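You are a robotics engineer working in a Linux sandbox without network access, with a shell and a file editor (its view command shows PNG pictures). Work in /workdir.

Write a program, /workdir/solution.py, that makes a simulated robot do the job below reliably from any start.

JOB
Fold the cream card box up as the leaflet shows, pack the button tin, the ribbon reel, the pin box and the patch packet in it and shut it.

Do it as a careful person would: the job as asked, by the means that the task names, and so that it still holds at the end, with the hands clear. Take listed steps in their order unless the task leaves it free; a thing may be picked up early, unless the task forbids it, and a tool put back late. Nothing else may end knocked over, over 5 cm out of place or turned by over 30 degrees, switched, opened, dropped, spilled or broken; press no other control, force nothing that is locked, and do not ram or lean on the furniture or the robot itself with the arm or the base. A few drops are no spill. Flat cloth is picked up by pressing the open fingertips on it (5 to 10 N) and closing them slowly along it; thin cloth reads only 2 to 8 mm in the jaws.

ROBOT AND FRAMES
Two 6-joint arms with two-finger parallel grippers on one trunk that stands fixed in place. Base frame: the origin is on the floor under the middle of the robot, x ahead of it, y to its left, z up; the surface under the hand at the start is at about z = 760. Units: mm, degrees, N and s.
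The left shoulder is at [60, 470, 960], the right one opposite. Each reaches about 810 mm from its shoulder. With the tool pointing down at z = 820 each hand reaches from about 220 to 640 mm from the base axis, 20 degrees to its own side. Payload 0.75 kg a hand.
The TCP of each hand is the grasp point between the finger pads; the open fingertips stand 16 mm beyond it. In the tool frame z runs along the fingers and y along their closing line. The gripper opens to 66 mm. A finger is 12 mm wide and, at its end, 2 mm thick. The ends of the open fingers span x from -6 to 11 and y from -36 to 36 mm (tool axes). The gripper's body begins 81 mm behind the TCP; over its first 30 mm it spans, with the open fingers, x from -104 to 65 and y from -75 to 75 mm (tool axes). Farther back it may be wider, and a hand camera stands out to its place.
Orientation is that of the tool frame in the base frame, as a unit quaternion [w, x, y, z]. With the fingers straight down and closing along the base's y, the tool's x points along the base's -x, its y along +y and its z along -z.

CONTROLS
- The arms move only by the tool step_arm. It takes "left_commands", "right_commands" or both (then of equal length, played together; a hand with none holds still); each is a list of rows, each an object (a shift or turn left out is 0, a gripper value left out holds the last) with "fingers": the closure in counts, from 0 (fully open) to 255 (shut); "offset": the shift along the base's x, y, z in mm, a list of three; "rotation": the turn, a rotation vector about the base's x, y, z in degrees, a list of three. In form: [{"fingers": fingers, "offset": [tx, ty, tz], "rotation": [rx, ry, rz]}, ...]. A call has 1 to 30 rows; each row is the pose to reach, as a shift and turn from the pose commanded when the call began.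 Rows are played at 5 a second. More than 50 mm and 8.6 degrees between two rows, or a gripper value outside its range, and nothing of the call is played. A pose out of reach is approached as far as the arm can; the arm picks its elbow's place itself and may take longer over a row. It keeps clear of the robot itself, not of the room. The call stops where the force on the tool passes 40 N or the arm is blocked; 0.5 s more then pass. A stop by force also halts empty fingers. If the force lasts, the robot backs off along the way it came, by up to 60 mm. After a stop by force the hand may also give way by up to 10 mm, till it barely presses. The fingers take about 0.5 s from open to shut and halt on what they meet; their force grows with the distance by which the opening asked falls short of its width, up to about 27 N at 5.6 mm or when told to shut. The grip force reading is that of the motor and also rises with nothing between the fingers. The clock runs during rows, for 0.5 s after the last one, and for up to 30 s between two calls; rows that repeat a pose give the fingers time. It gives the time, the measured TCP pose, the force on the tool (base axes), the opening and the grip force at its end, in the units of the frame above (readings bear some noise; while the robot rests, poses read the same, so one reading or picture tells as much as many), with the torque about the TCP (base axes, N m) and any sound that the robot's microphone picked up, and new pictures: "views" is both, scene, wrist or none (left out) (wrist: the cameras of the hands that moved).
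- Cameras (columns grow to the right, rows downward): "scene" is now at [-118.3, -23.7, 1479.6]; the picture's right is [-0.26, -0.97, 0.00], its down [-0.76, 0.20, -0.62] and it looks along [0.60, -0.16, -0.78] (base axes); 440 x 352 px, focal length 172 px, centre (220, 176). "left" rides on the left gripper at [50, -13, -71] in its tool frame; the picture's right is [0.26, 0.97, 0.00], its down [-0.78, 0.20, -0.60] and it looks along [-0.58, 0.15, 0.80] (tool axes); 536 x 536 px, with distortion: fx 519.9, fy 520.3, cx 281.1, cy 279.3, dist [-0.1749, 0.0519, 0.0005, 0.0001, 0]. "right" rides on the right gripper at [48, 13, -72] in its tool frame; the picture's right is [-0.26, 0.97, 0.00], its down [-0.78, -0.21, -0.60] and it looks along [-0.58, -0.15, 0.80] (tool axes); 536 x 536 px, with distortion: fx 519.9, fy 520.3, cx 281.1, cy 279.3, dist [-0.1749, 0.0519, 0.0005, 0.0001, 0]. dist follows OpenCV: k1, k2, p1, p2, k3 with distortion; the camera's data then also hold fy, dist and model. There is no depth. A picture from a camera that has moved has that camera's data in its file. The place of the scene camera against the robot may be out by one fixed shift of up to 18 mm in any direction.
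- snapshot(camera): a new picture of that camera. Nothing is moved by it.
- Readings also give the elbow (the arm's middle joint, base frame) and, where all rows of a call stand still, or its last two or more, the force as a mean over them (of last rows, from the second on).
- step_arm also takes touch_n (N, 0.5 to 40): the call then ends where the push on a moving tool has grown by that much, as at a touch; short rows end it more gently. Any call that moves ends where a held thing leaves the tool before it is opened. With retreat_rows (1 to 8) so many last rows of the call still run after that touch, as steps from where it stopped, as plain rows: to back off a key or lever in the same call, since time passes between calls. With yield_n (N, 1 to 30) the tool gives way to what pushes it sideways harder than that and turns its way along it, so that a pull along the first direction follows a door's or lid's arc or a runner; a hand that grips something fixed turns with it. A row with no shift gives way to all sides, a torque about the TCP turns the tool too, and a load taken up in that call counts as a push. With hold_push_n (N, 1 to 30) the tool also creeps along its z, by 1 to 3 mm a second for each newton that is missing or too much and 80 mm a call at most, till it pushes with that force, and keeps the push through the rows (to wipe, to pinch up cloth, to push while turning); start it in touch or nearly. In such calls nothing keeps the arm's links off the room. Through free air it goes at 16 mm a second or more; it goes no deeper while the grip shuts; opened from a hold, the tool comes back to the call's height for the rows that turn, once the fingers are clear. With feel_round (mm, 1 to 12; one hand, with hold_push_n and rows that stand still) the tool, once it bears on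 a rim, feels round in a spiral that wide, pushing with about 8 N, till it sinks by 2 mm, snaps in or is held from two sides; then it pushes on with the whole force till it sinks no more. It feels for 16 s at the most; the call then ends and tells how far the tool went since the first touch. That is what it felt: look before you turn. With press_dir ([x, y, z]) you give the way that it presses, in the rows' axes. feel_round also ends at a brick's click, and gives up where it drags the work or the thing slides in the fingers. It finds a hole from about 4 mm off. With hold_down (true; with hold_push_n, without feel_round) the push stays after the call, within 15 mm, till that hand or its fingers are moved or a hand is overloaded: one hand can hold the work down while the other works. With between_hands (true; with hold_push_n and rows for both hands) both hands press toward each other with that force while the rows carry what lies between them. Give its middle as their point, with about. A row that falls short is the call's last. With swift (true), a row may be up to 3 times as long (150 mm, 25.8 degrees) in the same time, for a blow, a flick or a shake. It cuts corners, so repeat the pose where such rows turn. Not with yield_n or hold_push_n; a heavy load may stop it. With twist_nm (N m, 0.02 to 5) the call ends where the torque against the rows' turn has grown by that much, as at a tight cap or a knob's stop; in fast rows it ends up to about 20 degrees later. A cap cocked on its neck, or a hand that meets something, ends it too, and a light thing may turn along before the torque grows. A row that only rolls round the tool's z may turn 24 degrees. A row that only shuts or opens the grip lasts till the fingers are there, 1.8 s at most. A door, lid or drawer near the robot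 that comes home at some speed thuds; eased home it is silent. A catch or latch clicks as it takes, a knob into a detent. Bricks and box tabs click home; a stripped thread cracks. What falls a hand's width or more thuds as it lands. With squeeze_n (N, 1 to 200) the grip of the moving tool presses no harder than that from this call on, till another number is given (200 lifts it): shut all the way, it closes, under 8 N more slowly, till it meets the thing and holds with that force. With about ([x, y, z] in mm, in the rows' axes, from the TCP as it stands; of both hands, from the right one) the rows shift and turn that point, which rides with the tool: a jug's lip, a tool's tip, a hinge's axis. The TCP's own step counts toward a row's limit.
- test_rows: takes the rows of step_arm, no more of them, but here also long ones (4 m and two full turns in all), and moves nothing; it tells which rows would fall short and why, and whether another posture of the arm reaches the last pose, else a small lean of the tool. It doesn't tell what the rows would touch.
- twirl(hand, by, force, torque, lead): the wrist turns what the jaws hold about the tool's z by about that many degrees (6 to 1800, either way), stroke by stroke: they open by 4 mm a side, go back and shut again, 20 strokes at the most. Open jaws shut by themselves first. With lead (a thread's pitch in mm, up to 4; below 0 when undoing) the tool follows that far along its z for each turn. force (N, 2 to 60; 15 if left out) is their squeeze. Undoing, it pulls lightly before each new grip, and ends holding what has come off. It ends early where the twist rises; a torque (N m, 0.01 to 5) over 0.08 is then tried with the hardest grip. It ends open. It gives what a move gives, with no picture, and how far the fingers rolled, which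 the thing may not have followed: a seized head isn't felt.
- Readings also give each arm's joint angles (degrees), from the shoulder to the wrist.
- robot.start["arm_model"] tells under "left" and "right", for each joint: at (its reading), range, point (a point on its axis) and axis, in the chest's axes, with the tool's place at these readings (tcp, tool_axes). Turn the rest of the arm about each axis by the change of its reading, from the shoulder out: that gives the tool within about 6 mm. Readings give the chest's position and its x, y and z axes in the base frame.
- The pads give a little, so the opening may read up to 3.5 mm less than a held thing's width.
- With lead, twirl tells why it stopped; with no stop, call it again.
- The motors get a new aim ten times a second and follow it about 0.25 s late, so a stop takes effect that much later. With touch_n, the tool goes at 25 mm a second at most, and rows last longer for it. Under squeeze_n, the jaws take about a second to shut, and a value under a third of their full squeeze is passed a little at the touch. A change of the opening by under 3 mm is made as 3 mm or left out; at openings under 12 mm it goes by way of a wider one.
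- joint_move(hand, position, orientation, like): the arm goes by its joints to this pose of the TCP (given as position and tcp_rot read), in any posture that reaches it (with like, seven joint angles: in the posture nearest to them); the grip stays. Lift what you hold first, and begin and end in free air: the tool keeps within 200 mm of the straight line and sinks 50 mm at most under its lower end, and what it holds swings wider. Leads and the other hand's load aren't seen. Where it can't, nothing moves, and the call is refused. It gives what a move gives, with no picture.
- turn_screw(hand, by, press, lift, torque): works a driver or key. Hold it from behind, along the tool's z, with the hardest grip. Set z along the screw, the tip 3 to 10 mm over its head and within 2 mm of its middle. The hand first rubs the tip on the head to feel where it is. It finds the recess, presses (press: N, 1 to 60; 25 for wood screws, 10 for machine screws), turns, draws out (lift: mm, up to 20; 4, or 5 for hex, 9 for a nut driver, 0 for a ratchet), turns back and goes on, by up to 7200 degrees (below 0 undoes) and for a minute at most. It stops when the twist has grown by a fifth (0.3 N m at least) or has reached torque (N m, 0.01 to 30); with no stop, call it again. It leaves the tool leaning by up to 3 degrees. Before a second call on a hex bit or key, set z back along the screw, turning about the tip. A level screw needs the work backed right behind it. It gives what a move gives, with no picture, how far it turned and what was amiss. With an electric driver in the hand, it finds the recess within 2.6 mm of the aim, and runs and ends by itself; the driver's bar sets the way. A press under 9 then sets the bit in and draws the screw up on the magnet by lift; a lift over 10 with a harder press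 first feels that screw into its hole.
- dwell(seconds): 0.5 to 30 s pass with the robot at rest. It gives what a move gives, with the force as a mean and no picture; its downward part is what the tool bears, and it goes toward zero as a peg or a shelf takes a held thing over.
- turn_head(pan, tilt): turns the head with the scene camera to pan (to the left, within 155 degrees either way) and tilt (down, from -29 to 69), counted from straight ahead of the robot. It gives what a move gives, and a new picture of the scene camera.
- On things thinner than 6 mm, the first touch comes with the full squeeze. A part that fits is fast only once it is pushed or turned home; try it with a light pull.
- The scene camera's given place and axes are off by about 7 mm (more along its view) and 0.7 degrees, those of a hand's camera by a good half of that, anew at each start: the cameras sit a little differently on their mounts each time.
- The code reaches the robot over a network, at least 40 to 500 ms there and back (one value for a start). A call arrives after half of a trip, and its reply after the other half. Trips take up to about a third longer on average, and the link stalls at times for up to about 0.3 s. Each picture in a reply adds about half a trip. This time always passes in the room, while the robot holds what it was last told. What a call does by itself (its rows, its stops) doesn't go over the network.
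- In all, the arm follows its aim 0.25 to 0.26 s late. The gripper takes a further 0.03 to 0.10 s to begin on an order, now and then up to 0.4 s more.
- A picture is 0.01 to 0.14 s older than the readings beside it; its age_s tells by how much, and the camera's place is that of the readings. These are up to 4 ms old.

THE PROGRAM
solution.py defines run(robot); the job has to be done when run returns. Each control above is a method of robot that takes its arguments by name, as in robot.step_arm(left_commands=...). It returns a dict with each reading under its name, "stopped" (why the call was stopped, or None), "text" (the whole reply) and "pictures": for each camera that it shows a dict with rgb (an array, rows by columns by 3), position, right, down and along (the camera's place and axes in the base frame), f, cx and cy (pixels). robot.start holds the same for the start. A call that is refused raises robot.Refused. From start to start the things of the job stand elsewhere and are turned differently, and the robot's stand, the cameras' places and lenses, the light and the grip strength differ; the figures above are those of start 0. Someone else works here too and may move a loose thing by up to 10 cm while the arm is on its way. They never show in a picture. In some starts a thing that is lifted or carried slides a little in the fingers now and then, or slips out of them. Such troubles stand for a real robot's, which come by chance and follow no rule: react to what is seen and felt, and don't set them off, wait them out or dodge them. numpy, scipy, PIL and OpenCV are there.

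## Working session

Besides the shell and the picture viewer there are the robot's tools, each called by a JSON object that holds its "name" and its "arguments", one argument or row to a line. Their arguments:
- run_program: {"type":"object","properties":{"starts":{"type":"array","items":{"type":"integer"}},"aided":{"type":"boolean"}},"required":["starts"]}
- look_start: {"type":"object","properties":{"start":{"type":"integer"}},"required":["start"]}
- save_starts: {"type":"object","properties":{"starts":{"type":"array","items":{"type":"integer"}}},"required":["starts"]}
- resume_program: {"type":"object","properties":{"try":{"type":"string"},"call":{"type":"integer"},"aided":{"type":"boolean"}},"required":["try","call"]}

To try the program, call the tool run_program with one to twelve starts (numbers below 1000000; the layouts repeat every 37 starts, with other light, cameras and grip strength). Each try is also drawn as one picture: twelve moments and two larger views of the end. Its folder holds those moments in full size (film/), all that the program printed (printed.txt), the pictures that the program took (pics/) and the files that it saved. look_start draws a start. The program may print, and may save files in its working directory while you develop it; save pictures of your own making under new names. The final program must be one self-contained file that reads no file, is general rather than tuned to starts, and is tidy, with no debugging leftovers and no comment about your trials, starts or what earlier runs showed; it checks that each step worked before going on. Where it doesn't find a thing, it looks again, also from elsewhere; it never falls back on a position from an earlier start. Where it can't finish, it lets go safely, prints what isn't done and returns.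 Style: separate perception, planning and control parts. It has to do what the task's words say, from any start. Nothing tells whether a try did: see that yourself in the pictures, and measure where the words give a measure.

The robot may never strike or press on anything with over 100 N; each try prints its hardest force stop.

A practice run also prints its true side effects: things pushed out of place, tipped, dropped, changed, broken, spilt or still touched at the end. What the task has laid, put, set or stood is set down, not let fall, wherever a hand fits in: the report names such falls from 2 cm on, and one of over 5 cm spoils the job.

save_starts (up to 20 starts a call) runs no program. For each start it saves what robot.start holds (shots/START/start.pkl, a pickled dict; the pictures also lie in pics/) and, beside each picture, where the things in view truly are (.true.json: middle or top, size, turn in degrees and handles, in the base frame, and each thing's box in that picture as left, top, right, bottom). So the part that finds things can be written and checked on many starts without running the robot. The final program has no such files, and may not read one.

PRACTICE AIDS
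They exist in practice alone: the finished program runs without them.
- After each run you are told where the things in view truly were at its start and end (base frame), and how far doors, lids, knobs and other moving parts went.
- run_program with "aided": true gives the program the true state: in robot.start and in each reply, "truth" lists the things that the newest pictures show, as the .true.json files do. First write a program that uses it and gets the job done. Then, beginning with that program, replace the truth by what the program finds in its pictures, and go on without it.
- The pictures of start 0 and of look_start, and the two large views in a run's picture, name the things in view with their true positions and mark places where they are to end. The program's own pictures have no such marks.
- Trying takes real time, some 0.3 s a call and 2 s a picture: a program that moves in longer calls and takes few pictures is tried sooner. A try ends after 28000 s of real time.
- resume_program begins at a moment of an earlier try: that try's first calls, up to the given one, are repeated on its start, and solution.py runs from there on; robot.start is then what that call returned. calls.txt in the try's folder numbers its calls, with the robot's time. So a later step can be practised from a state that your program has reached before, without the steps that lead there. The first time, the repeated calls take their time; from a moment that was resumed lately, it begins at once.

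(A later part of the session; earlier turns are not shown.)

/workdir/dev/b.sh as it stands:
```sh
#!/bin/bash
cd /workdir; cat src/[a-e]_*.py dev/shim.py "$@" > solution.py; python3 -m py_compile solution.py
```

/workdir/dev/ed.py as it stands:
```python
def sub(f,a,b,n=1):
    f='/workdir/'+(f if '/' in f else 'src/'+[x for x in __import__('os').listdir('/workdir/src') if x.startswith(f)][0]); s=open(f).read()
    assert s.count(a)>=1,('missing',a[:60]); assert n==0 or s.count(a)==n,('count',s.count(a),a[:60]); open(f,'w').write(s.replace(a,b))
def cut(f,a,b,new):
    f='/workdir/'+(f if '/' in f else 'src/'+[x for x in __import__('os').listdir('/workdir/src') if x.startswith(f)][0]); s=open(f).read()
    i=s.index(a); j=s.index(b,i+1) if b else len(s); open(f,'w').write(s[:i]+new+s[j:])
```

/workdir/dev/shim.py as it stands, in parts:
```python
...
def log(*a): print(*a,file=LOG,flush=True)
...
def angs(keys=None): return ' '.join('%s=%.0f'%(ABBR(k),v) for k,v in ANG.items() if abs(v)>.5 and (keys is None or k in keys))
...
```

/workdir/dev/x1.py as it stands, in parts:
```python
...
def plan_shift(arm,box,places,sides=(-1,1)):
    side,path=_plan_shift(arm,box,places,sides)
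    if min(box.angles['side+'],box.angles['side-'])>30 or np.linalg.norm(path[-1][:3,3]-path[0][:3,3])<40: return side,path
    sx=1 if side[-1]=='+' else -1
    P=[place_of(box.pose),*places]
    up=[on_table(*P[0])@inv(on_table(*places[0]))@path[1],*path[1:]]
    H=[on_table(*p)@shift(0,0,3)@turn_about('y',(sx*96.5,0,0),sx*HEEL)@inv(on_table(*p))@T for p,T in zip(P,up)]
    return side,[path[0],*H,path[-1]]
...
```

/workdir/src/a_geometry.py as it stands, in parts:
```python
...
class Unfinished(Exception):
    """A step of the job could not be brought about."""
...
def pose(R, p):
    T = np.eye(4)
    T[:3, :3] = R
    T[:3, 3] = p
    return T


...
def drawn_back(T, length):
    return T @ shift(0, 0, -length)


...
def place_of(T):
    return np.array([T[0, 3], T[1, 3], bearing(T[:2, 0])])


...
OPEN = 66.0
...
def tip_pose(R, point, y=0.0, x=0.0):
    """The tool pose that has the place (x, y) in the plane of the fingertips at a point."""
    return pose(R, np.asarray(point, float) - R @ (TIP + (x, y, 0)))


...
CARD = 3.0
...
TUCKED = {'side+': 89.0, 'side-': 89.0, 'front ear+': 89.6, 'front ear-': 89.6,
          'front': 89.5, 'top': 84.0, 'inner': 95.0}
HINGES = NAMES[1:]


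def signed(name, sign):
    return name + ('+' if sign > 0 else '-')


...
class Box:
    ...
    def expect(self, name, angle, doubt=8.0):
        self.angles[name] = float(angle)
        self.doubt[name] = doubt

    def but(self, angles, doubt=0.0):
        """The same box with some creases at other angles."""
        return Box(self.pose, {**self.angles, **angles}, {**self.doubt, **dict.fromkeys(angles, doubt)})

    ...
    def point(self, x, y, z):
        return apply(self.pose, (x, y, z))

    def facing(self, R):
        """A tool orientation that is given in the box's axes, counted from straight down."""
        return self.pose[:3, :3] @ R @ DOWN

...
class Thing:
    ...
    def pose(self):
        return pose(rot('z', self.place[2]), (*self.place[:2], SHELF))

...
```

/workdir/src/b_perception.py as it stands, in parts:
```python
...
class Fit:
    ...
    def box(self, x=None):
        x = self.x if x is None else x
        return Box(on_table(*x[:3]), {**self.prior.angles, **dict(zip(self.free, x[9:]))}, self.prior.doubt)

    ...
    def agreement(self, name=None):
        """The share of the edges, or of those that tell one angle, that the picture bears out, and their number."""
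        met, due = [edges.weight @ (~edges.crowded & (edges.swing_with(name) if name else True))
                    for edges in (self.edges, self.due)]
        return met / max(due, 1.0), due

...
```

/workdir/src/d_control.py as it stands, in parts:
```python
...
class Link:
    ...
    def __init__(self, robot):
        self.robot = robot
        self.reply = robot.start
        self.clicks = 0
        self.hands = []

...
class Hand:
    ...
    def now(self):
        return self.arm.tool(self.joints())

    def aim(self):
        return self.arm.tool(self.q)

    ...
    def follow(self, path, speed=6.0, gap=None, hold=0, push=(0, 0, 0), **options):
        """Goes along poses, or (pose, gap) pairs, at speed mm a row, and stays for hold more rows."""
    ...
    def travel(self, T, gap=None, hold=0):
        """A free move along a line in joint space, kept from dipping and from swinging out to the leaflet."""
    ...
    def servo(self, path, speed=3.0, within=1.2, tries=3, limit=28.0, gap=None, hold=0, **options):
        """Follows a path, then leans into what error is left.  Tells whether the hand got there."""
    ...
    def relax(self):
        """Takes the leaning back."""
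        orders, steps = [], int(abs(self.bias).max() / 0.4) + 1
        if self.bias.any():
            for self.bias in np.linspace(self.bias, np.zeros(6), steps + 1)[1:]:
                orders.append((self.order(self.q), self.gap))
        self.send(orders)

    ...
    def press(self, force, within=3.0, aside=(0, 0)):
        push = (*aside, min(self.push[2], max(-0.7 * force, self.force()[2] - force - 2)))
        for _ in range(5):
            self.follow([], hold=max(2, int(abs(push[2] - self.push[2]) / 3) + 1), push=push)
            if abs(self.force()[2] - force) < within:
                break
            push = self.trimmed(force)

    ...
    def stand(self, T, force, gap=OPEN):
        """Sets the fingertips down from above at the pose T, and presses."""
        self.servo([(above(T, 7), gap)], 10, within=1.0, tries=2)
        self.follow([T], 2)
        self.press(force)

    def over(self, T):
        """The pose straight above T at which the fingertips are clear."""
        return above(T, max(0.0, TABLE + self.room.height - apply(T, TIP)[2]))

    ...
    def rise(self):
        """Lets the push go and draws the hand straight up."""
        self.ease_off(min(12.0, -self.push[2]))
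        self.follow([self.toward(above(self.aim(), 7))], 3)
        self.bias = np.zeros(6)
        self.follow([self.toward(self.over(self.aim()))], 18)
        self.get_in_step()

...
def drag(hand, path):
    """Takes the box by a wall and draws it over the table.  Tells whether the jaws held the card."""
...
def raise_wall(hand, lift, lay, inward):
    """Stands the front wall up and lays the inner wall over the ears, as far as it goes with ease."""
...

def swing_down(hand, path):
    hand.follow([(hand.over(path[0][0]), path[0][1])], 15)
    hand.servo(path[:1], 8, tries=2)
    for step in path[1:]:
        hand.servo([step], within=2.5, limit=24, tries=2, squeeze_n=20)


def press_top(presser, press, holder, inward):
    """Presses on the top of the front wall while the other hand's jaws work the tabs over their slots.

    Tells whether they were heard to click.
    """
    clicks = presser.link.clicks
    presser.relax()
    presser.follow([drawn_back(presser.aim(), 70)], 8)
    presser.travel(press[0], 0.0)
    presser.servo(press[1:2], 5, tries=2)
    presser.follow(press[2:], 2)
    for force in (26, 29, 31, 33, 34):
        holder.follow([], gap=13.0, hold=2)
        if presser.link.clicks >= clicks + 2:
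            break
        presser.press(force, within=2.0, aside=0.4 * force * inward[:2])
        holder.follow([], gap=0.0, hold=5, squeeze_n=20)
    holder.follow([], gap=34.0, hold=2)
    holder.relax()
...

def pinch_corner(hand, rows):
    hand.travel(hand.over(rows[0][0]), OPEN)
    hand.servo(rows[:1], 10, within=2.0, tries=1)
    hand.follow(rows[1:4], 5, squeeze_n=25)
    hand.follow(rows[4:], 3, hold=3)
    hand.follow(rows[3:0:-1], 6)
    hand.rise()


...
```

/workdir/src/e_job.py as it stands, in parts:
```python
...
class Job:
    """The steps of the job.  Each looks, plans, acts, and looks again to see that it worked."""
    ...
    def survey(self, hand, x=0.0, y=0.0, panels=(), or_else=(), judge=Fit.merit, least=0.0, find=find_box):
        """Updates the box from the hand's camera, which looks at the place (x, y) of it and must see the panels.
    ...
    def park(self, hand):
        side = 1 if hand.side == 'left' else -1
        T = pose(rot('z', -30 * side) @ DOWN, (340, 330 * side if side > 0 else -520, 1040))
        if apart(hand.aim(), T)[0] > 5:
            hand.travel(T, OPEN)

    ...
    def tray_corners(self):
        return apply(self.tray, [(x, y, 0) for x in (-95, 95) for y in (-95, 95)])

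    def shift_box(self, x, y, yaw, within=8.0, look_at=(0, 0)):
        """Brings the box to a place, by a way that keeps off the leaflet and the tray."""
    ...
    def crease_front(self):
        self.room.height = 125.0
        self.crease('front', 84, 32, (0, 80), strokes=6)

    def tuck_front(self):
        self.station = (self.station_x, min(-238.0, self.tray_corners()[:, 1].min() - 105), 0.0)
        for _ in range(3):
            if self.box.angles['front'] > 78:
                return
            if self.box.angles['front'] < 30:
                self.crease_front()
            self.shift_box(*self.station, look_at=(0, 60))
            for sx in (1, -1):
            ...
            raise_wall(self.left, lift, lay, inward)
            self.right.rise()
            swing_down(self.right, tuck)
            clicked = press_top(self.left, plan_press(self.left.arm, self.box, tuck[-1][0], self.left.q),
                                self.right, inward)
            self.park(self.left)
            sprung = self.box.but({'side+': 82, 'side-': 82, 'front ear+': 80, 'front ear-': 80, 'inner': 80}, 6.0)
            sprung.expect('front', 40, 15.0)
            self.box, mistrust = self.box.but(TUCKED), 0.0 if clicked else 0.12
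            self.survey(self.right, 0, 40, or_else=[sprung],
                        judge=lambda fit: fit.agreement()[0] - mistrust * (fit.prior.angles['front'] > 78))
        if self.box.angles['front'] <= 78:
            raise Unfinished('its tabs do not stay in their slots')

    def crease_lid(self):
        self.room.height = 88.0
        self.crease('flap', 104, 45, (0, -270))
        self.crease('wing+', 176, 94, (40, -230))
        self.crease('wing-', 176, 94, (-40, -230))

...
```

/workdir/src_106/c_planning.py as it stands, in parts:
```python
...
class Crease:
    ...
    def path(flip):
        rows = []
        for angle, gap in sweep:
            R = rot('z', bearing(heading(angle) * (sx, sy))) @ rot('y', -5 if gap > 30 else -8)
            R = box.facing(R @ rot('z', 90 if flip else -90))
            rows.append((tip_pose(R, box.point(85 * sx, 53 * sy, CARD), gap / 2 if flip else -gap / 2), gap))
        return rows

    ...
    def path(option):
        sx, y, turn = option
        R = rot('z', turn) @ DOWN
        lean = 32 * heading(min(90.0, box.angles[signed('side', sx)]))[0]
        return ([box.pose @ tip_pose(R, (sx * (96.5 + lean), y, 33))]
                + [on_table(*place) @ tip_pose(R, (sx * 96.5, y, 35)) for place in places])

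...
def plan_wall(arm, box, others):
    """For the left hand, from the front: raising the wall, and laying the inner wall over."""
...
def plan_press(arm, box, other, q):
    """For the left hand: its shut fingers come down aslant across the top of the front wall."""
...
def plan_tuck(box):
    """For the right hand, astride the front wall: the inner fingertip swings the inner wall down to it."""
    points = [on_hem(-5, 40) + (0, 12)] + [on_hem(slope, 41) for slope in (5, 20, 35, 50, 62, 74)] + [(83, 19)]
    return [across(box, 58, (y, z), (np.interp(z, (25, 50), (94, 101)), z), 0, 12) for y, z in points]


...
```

```bash
cd /workdir; grep "swing_down" runs/104_start0/trace.txt | head -22 | cut -c1-170; cat dev/ed.py; sed -n '/^def find_box/,/^def /p' src/b_perception.py; grep -n "def merit" -A8 src/b_perception.py; grep -n "def agreement" -A10 src/b_perception.py
```

```text
556 t1004 tuck_front/swing_down r[57 48 124][57 101 125] e[-1 -0 -0] F[-4 -2 -0] g53/0 B[-1 -10 -0] inner=84 s+=76
557 t1007 tuck_front/swing_down/servo/servo r[58 49 76][57 102 76] e[-0 1 0] F[1 1 1] g53/0 B[0 -11 -0] inner=86
558 t1009 tuck_front/swing_down/servo/servo r[57 49 60][57 102 60] e[-1 1 4] F[-1 -1 6] g53/1 B[0 -11 -0] s-=78 front=94 fe-=112 inner=87 s+=77 fe+=116
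559 t1010 tuck_front/swing_down/servo/servo r[57 49 60][57 102 60] e[-1 1 3] F[-3 -3 11] g53/1 B[0 -11 -0] 
560 t1010 tuck_front/swing_down/servo/servo r[58 49 59][58 102 60] e[-0 1 3] F[-4 -3 17] g53/1 B[0 -11 -0] s+=78
561 t1012 tuck_front/swing_down/servo/servo r[58 49 58][59 101 59] e[0 0 12] F[-11 -6 26] g52/4 B[0 -11 -0] s-=79 fe-=112 top=3 inner=88 s+=79 fe+=118
562 t1014 tuck_front/swing_down/servo/servo r[60 52 57][61 95 58] e[2 -3 21] F[1 0 4] g43/1 B[4 -10 1] s-=80 top=4 s+=80
563 t1015 tuck_front/swing_down/servo/servo r[60 52 58][61 95 58] e[3 -5 29] F[1 1 2] g43/0 B[6 -13 3] front=93 fe-=108 top=2 inner=91 fe+=116
564 t1017 tuck_front/swing_down/servo/servo r[66 58 57][66 96 57] e[8 -1 28] F[-10 -9 25] g38/13 B[11 -9 4] front=91 fe-=96 inner=94 s+=81 fe+=115
565 t1018 tuck_front/swing_down/servo/servo r[70 62 56][70 99 57] e[12 -1 33] F[-13 -11 28] g38/15 B[16 -7 5] s+=82
566 t1020 tuck_front/swing_down/servo/servo r[72 64 55][73 102 56] e[15 -2 35] F[-12 -13 30] g37/15 B[19 -5 5] top=3 inner=96 s+=83
567 t1020 tuck_front/swing_down/servo/servo r[74 67 54][74 104 55] e[16 -3 36] F[-7 -10 27] g37/14 B[22 -4 6] inner=97 s+=84
660 t1191 tuck_front/swing_down r[58 49 123][58 101 123] e[-0 -0 -2] F[-4 -3 0] g52/0 B[-2 -12 -0] s-=81 inner=101 s+=81
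661 t1193 tuck_front/swing_down/servo/servo r[58 50 76][58 101 76] e[0 0 -0] F[1 -0 1] g52/0 B[-2 -12 -0] front=91 fe-=95 inner=104 fe+=95
662 t1196 tuck_front/swing_down/servo/servo r[58 49 55][58 101 55] e[0 0 -2] F[1 0 -1] g52/0 B[-1 -12 1] s-=82 front=90 fe-=90 top=5 inner=114 s+=82 fe+=90
663 t1197 tuck_front/swing_down/servo/servo r[58 49 55][58 101 55] e[0 0 -2] F[1 0 -1] g52/0 B[-1 -12 1] 
664 t1199 tuck_front/swing_down/servo/servo r[61 54 54][61 103 55] e[3 3 8] F[0 1 0] g49/0 B[-1 -12 1] 
665 t1200 tuck_front/swing_down/servo/servo r[60 53 51][59 102 52] e[1 2 5] F[-2 -1 0] g49/0 B[-1 -12 1] 
666 t1201 tuck_front/swing_down/servo/servo r[58 51 47][58 100 47] e[-0 1 1] F[-2 -1 0] g49/0 B[-1 -12 1] 
667 t1202 tuck_front/swing_down/servo/servo r[58 54 40][58 97 40] e[-0 -0 3] F[-1 -1 4] g43/0 B[0 -11 1] top=4 inner=116
668 t1203 tuck_front/swing_down/servo/servo r[58 55 38][58 98 38] e[-0 0 2] F[-1 -1 5] g43/0 B[0 -11 1] top=6
669 t1204 tuck_front/swing_down/servo/servo r[61 61 35][61 97 35] e[3 1 6] F[-4 -2 13] g36/13 B[4 -9 3] s-=84 top=11 inner=118 s+=84
def sub(f,a,b,n=1):
    f='/workdir/'+(f if '/' in f else 'src/'+[x for x in __import__('os').listdir('/workdir/src') if x.startswith(f)][0]); s=open(f).read()
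    assert s.count(a)>=1,('missing',a[:60]); assert n==0 or s.count(a)==n,('count',s.count(a),a[:60]); open(f,'w').write(s.replace(a,b))
def cut(f,a,b,new):
    f='/workdir/'+(f if '/' in f else 'src/'+[x for x in __import__('os').listdir('/workdir/src') if x.startswith(f)][0]); s=open(f).read()
    i=s.index(a); j=s.index(b,i+1) if b else len(s); open(f,'w').write(s[:i]+new+s[j:])
def find_box(view, box):
    """The box near where it was, or farther off if that fits the picture clearly better."""
    def fit_within(reach, turn, step):
        guess = Box(search_place(view, box, reach, turn, step, step), box.angles, box.doubt)
        return Fit(view, guess, reach=2.5 * step)

    fit = fit_within(9, 2, 3.0)
    for search in ((36, 9, 4.0), (114, 48, 6.0)):
        if fit.agreement()[0] < 0.78 or not fit.sound():
            wide = fit_within(*search)
            fit = wide if wide.merit() > 1.1 * fit.merit() + 3 else fit

    # The edges of a wall run side by side, and one may have been taken for another.
    if fit.agreement()[0] < 0.6:
        found = fit.box().pose
        for x, y in ((0, 10), (0, -10), (8, 0), (-8, 0)):
            beside = Fit(view, Box(found @ shift(x, y, 0), box.angles, box.doubt), reach=5.0)
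            fit = beside if beside.merit() > fit.merit() + 2 else fit

    # Creases that the picture does not bear out may have been knocked, so they are sought anew.
    amiss = [name for name in fit.free if fit.agreement(name)[0] < 0.5 and fit.agreement(name)[1] > 6]
    if amiss:
        doubt = {name: 15.0 if 'wing' in name else 7.0
                 for near in amiss for name in beyond(near) if name in fit.free and name != 'top'}
        found = fit.box()
        anew = Fit(view, Box(found.pose, {**found.angles, **{name: box.angles[name] for name in doubt}},
                             {**box.doubt, **doubt}), reach=6.0)
        fit = anew if anew.merit() > fit.merit() + 2 else fit
    return fit


def find_shut_box(view, box):
278:    def merit(self):
279-        share, due = self.agreement()
280-        return (share - 0.35) * due
281-
282-    def sound(self):
283-        """Whether the picture settles the box's pose."""
284-        share, due = self.agreement()
285-        least = 0.46 if due > 150 and self.prior.angles['front'] > 78 else 0.56  # a folded box has many faint edges
286-        return share > least and due > 50 and self.error[:2].max() < 3.0 and self.error[2] < 0.8
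272:    def agreement(self, name=None):
273-        """The share of the edges, or of those that tell one angle, that the picture bears out, and their number."""
274-        met, due = [edges.weight @ (~edges.crowded & (edges.swing_with(name) if name else True))
275-                    for edges in (self.edges, self.due)]
276-        return met / max(due, 1.0), due
277-
278-    def merit(self):
279-        share, due = self.agreement()
280-        return (share - 0.35) * due
281-
282-    def sound(self):
```

```bash
cd /workdir/dev; cp -r ../src ../src_108; cat > p2.py <<'EOF'
from ed import *
cut('d','def swing_down(hand, path):','def pinch_corner(', '''def swing_down(hand, path):
    """Swings the inner wall down into the box.  Tells whether its way was free."""
    hand.follow([(hand.over(path[0][0]), path[0][1])], 15)
    hand.servo(path[:1], 8, tries=2)
    for T, gap in path[1:]:
        hand.servo([(T, gap)], within=2.5, limit=24, tries=2, squeeze_n=20)
        if hand.now()[2, 3] > T[2, 3] + 19:
            return False
    return True


def press_top(presser, press, holder, inward):
    """Presses on the top of the front wall while the other hand's jaws work the tabs over their slots."""
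    presser.travel(press[0], 0.0)
    presser.servo(press[1:2], 5, tries=2)
    presser.follow(press[2:], 2)
    for force in (26, 29, 31, 33, 34):
        holder.follow([], gap=13.0, hold=2)
        if presser.link.clicks >= 2:
            break
        presser.press(force, within=2.0, aside=0.4 * force * inward[:2])
        holder.follow([], gap=0.0, hold=5, squeeze_n=20)


''')
sub('d','        self.clicks = 0\n','        self.clicks = 0  # heard since the front wall last lay open\n')
cut('e','    def tuck_front(self):','    def crease_lid(self):','''    def roll_front(self):
        """The left hand stands the front wall up, the right one swings the inner wall in, and both press it home."""
        left, right = self.left, self.right
        inward, tuck = -self.box.pose[:3, 1], plan_tuck(self.box)
        lift, lay = plan_wall(left.arm, self.box, [T for T, _ in tuck[::3]])
        anchor = tip_pose(self.box.facing(np.eye(3)), self.box.point(30, -30, CARD))
        right.travel(right.over(anchor), OPEN)
        right.stand(anchor, 20)
        raise_wall(left, lift, lay, inward)
        right.rise()
        swung = swing_down(right, tuck)
        left.relax()
        left.follow([drawn_back(left.aim(), 70)], 8)
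        if swung:
            press_top(left, plan_press(left.arm, self.box, tuck[-1][0], left.q), right, inward)
        right.follow([], gap=max(34.0, right.gap), hold=2)
        right.relax()
        right.rise()
        left.rise()
        self.park(left)

    def tucked(self):
        """Whether the tabs were heard to click home, and the wall has stood since."""
        if self.box.angles['front'] <= 78:
            self.link.clicks = 0
        return self.link.clicks > 0

    def tuck_front(self):
        self.station = (self.station_x, min(-238.0, self.tray_corners()[:, 1].min() - 105), 0.0)
        for _ in range(4):
            if self.tucked():
                return
            if self.box.angles['front'] < 30:
                self.crease_front()
            self.shift_box(*self.station, look_at=(0, 60))
            for sx in (1, -1):
                if self.box.angles[signed('side', sx)] < 80:  # a pinch stands it up again
                    drag(self.right, plan_shift(self.right.arm, self.box, [place_of(self.box.pose)], [sx])[1])
                    self.box.expect(signed('side', sx), 84, 6.0)
                    self.survey(self.right, 0, 60)
            self.roll_front()
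            sprung = self.box.but(SPRUNG, 6.0).but({'top': 1}, 3.0).but({'front': 40}, 15.0)
            self.box = self.box.but(TUCKED) if self.link.clicks else self.box.but(TUCKED, 4.0).but(JAMMED, 12.0)
            self.survey(self.right, 0, 40, or_else=[sprung], judge=lambda fit: fit.agreement()[0])
        if not self.tucked():
            raise Unfinished('its tabs do not stay in their slots')

''')
sub('a',"""          'front': 89.5, 'top': 84.0, 'inner': 95.0}
""","""          'front': 89.5, 'top': 84.0, 'inner': 95.0}
JAMMED = {'top': 30.0, 'inner': 120.0}  # the front wall stands, but its tabs have missed their slots
SPRUNG = {'side+': 82.0, 'side-': 82.0, 'front ear+': 80.0, 'front ear-': 80.0, 'inner': 80.0}
""")
EOF
python3 p2.py; cd ..; sed -n 195,300p src/b_perception.py
```

```text
        if len(edges.uv) < 10:
            continue
        edges.select(slice(None, None, 1 + len(edges.uv) // 200))
        uv = view.pixels(apply(to_camera @ guess.pose, edges.placed(box.angles)) + shifts @ to_camera[:3, :3].T)
        contrast = np.clip(edges.strength(view, uv, blur), -0.1, 0.25) - 0.02
        score = (contrast * edges.weight * view.shows(uv)).mean(1)
        if score.max() > best[0]:
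            best = (score.max(), shift(*shifts[score.argmax(), 0]) @ guess.pose)
    return best[1]


def search_angle(view, box, camera, name):
    """The angle of one crease that fits the picture best; the expected one is favoured a little."""
    loose = [far for other in beyond(name)[1:] if box.doubt.get(other, 0) > 5 for far in beyond(other)]
    among = [far for far in beyond(name) if far not in loose]
    guesses = np.arange(-42.0 if 'ear' in name else -3.0, 110.0, 1.5)
    if 'ear' not in name and box.doubt[name] < 15:
        guesses = guesses[abs(guesses - np.clip(box.angles[name], 0, 100)) < 3.2 * box.doubt[name]]
    scores = -np.minimum(0.1 * ((guesses - box.angles[name]) / box.doubt[name]) ** 2, 1.0)
    for k, angle in enumerate(guesses):
        edges = Edges(view, Box(box.pose, {**box.angles, name: angle}), camera, among)
        edges.select(view.shows(edges.uv) & ~edges.crowded & edges.swing_with(name))
        if len(edges.uv):
            contrast = np.clip(edges.strength(view, edges.uv[None], 1.3), -0.03, 0.15)[0] - 0.06
            scores[k] += contrast @ np.where(edges.edge_on, 0.5, edges.weight)
    return float(guesses[np.argmax(scores)])


class Fit:
    """Fits the box's pose and doubtful angles to one picture.  play: how far the camera may be off (degrees, mm)."""

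    def __init__(self, view, box, play=(0.3, 1.0), reach=10.0):
        self.view, self.prior, self.play = view, box, np.repeat(play, 3)
        self.free = [name for name in HINGES if box.doubt.get(name, 0) > 0]
        self.x = np.r_[place_of(box.pose), np.zeros(6), [box.angles[name] for name in self.free]]
        self.expected = self.x.copy()
        self.spread = np.r_[30, 30, 8, self.play, [box.doubt[name] for name in self.free]]
        self.error = self.spread
        loose = [name for name in self.free if box.doubt[name] > 5]
        firm = [name for name in NAMES if not any(name in beyond(other) for other in loose)]
        for share in (1.0, 0.6, 0.4):
            self.refine(max(2.5, share * reach), firm)
        for name in loose:
            self.x[9 + self.free.index(name)] = search_angle(view, self.box(), self.camera(), name)
        for pixels in (4.0, 2.5, 2.0):
            self.refine(pixels, NAMES)
        self.due, self.edges = self.visible(NAMES), self.visible(NAMES)
        if len(self.edges.uv):
            self.edges.match(view, 2.0).select(abs(self.edges.offset) < 1.2)

    def box(self, x=None):
        x = self.x if x is None else x
        return Box(on_table(*x[:3]), {**self.prior.angles, **dict(zip(self.free, x[9:]))}, self.prior.doubt)

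    def camera(self, x=None):
        return self.view.pose @ twist((self.x if x is None else x)[3:9], np.array([0, 0, -100.0]))

    def visible(self, among):
        edges = Edges(self.view, self.box(), self.camera(), among)
        return edges.select(self.view.shows(edges.uv))

    def refine(self, reach, among):
        edges = self.visible(among)
        if reach > 5:
            edges.select(~edges.crowded)
        if len(edges.uv) < 8 or len(edges.match(self.view, reach).uv) < 8:
            return

        def residuals(x):
            box = self.box(x)
            misfit = edges.misfit(self.view, inv(self.camera(x)) @ box.pose, box.angles) / (reach / 3)
            return np.r_[np.sign(misfit) * np.sqrt(np.log1p(misfit ** 2)), (x - self.expected) / self.spread]

        solution = least_squares(residuals, self.x, x_scale=self.spread, max_nfev=12)
        self.x = solution.x
        self.error = np.sqrt(np.diag(np.linalg.inv(solution.jac.T @ solution.jac)))

    def agreement(self, name=None):
        """The share of the edges, or of those that tell one angle, that the picture bears out, and their number."""
        met, due = [edges.weight @ (~edges.crowded & (edges.swing_with(name) if name else True))
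                    for edges in (self.edges, self.due)]
        return met / max(due, 1.0), due

    def merit(self):
        share, due = self.agreement()
        return (share - 0.35) * due

    def sound(self):
        """Whether the picture settles the box's pose."""
        share, due = self.agreement()
        least = 0.46 if due > 150 and self.prior.angles['front'] > 78 else 0.56  # a folded box has many faint edges
        return share > least and due > 50 and self.error[:2].max() < 3.0 and self.error[2] < 0.8

    def edge_on(self, name):
        """Whether a panel is seen edge on, so that its crease may be mistaken for it."""
        flags = self.due.edge_on[self.due.panel == NAMES.index(name)]
        return flags.sum() > len(flags) / 2

    def shows(self, name):
        share, due = self.agreement(name)
        if self.edge_on(name):
            return 'ear' in name and share > 0.75 and due > 6
        return share > 0.55 and due > 6

    def confirms(self, name):
        return abs(self.box().angles[name] - self.prior.angles[name]) < 5 and not self.edge_on(name)
```

```bash
cd /workdir/dev; cat > p2.py <<'EOF'
from ed import *
sub('e','''            self.box = self.box.but(TUCKED) if self.link.clicks else self.box.but(TUCKED, 4.0).but(JAMMED, 12.0)
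            self.survey(self.right, 0, 40, or_else=[sprung], judge=lambda fit: fit.agreement()[0])
''','''            self.box, mistrust = self.box.but(TUCKED), 0.0
            if not self.link.clicks:
                self.box, mistrust = self.box.but(TUCKED, 4.0).but(JAMMED, 12.0), 0.08
            self.survey(self.right, 0, 40, or_else=[sprung],
                        judge=lambda fit: fit.agreement()[0] - mistrust * (fit.prior.angles['front'] > 78))
''')
EOF
python3 p2.py; cd ..; cat > dev/x1.py <<'EOF'
_roll=Job.roll_front
def roll_front(self):
    log('  ROLL t%.0f'%now(),angs()); _roll(self); log('  rolled, clicks',self.link.clicks,angs())
Job.roll_front=roll_front
EOF
dev/b.sh dev/x1.py; grep -n "def result" -A12 src/b_perception.py
```

```text
302:    def result(self):
303-        box = self.box()
304-        for name, error in zip(self.free, self.error[9:]):
305-            box.doubt[name] = float(np.clip(3 * error, 2.0, max(2.0, self.prior.doubt[name])))
306-        return box
307-
308-
309-def find_box(view, box):
310-    """The box near where it was, or farther off if that fits the picture clearly better."""
311-    def fit_within(reach, turn, step):
312-        guess = Box(search_place(view, box, reach, turn, step, step), box.angles, box.doubt)
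313-        return Fit(view, guess, reach=2.5 * step)
314-
```

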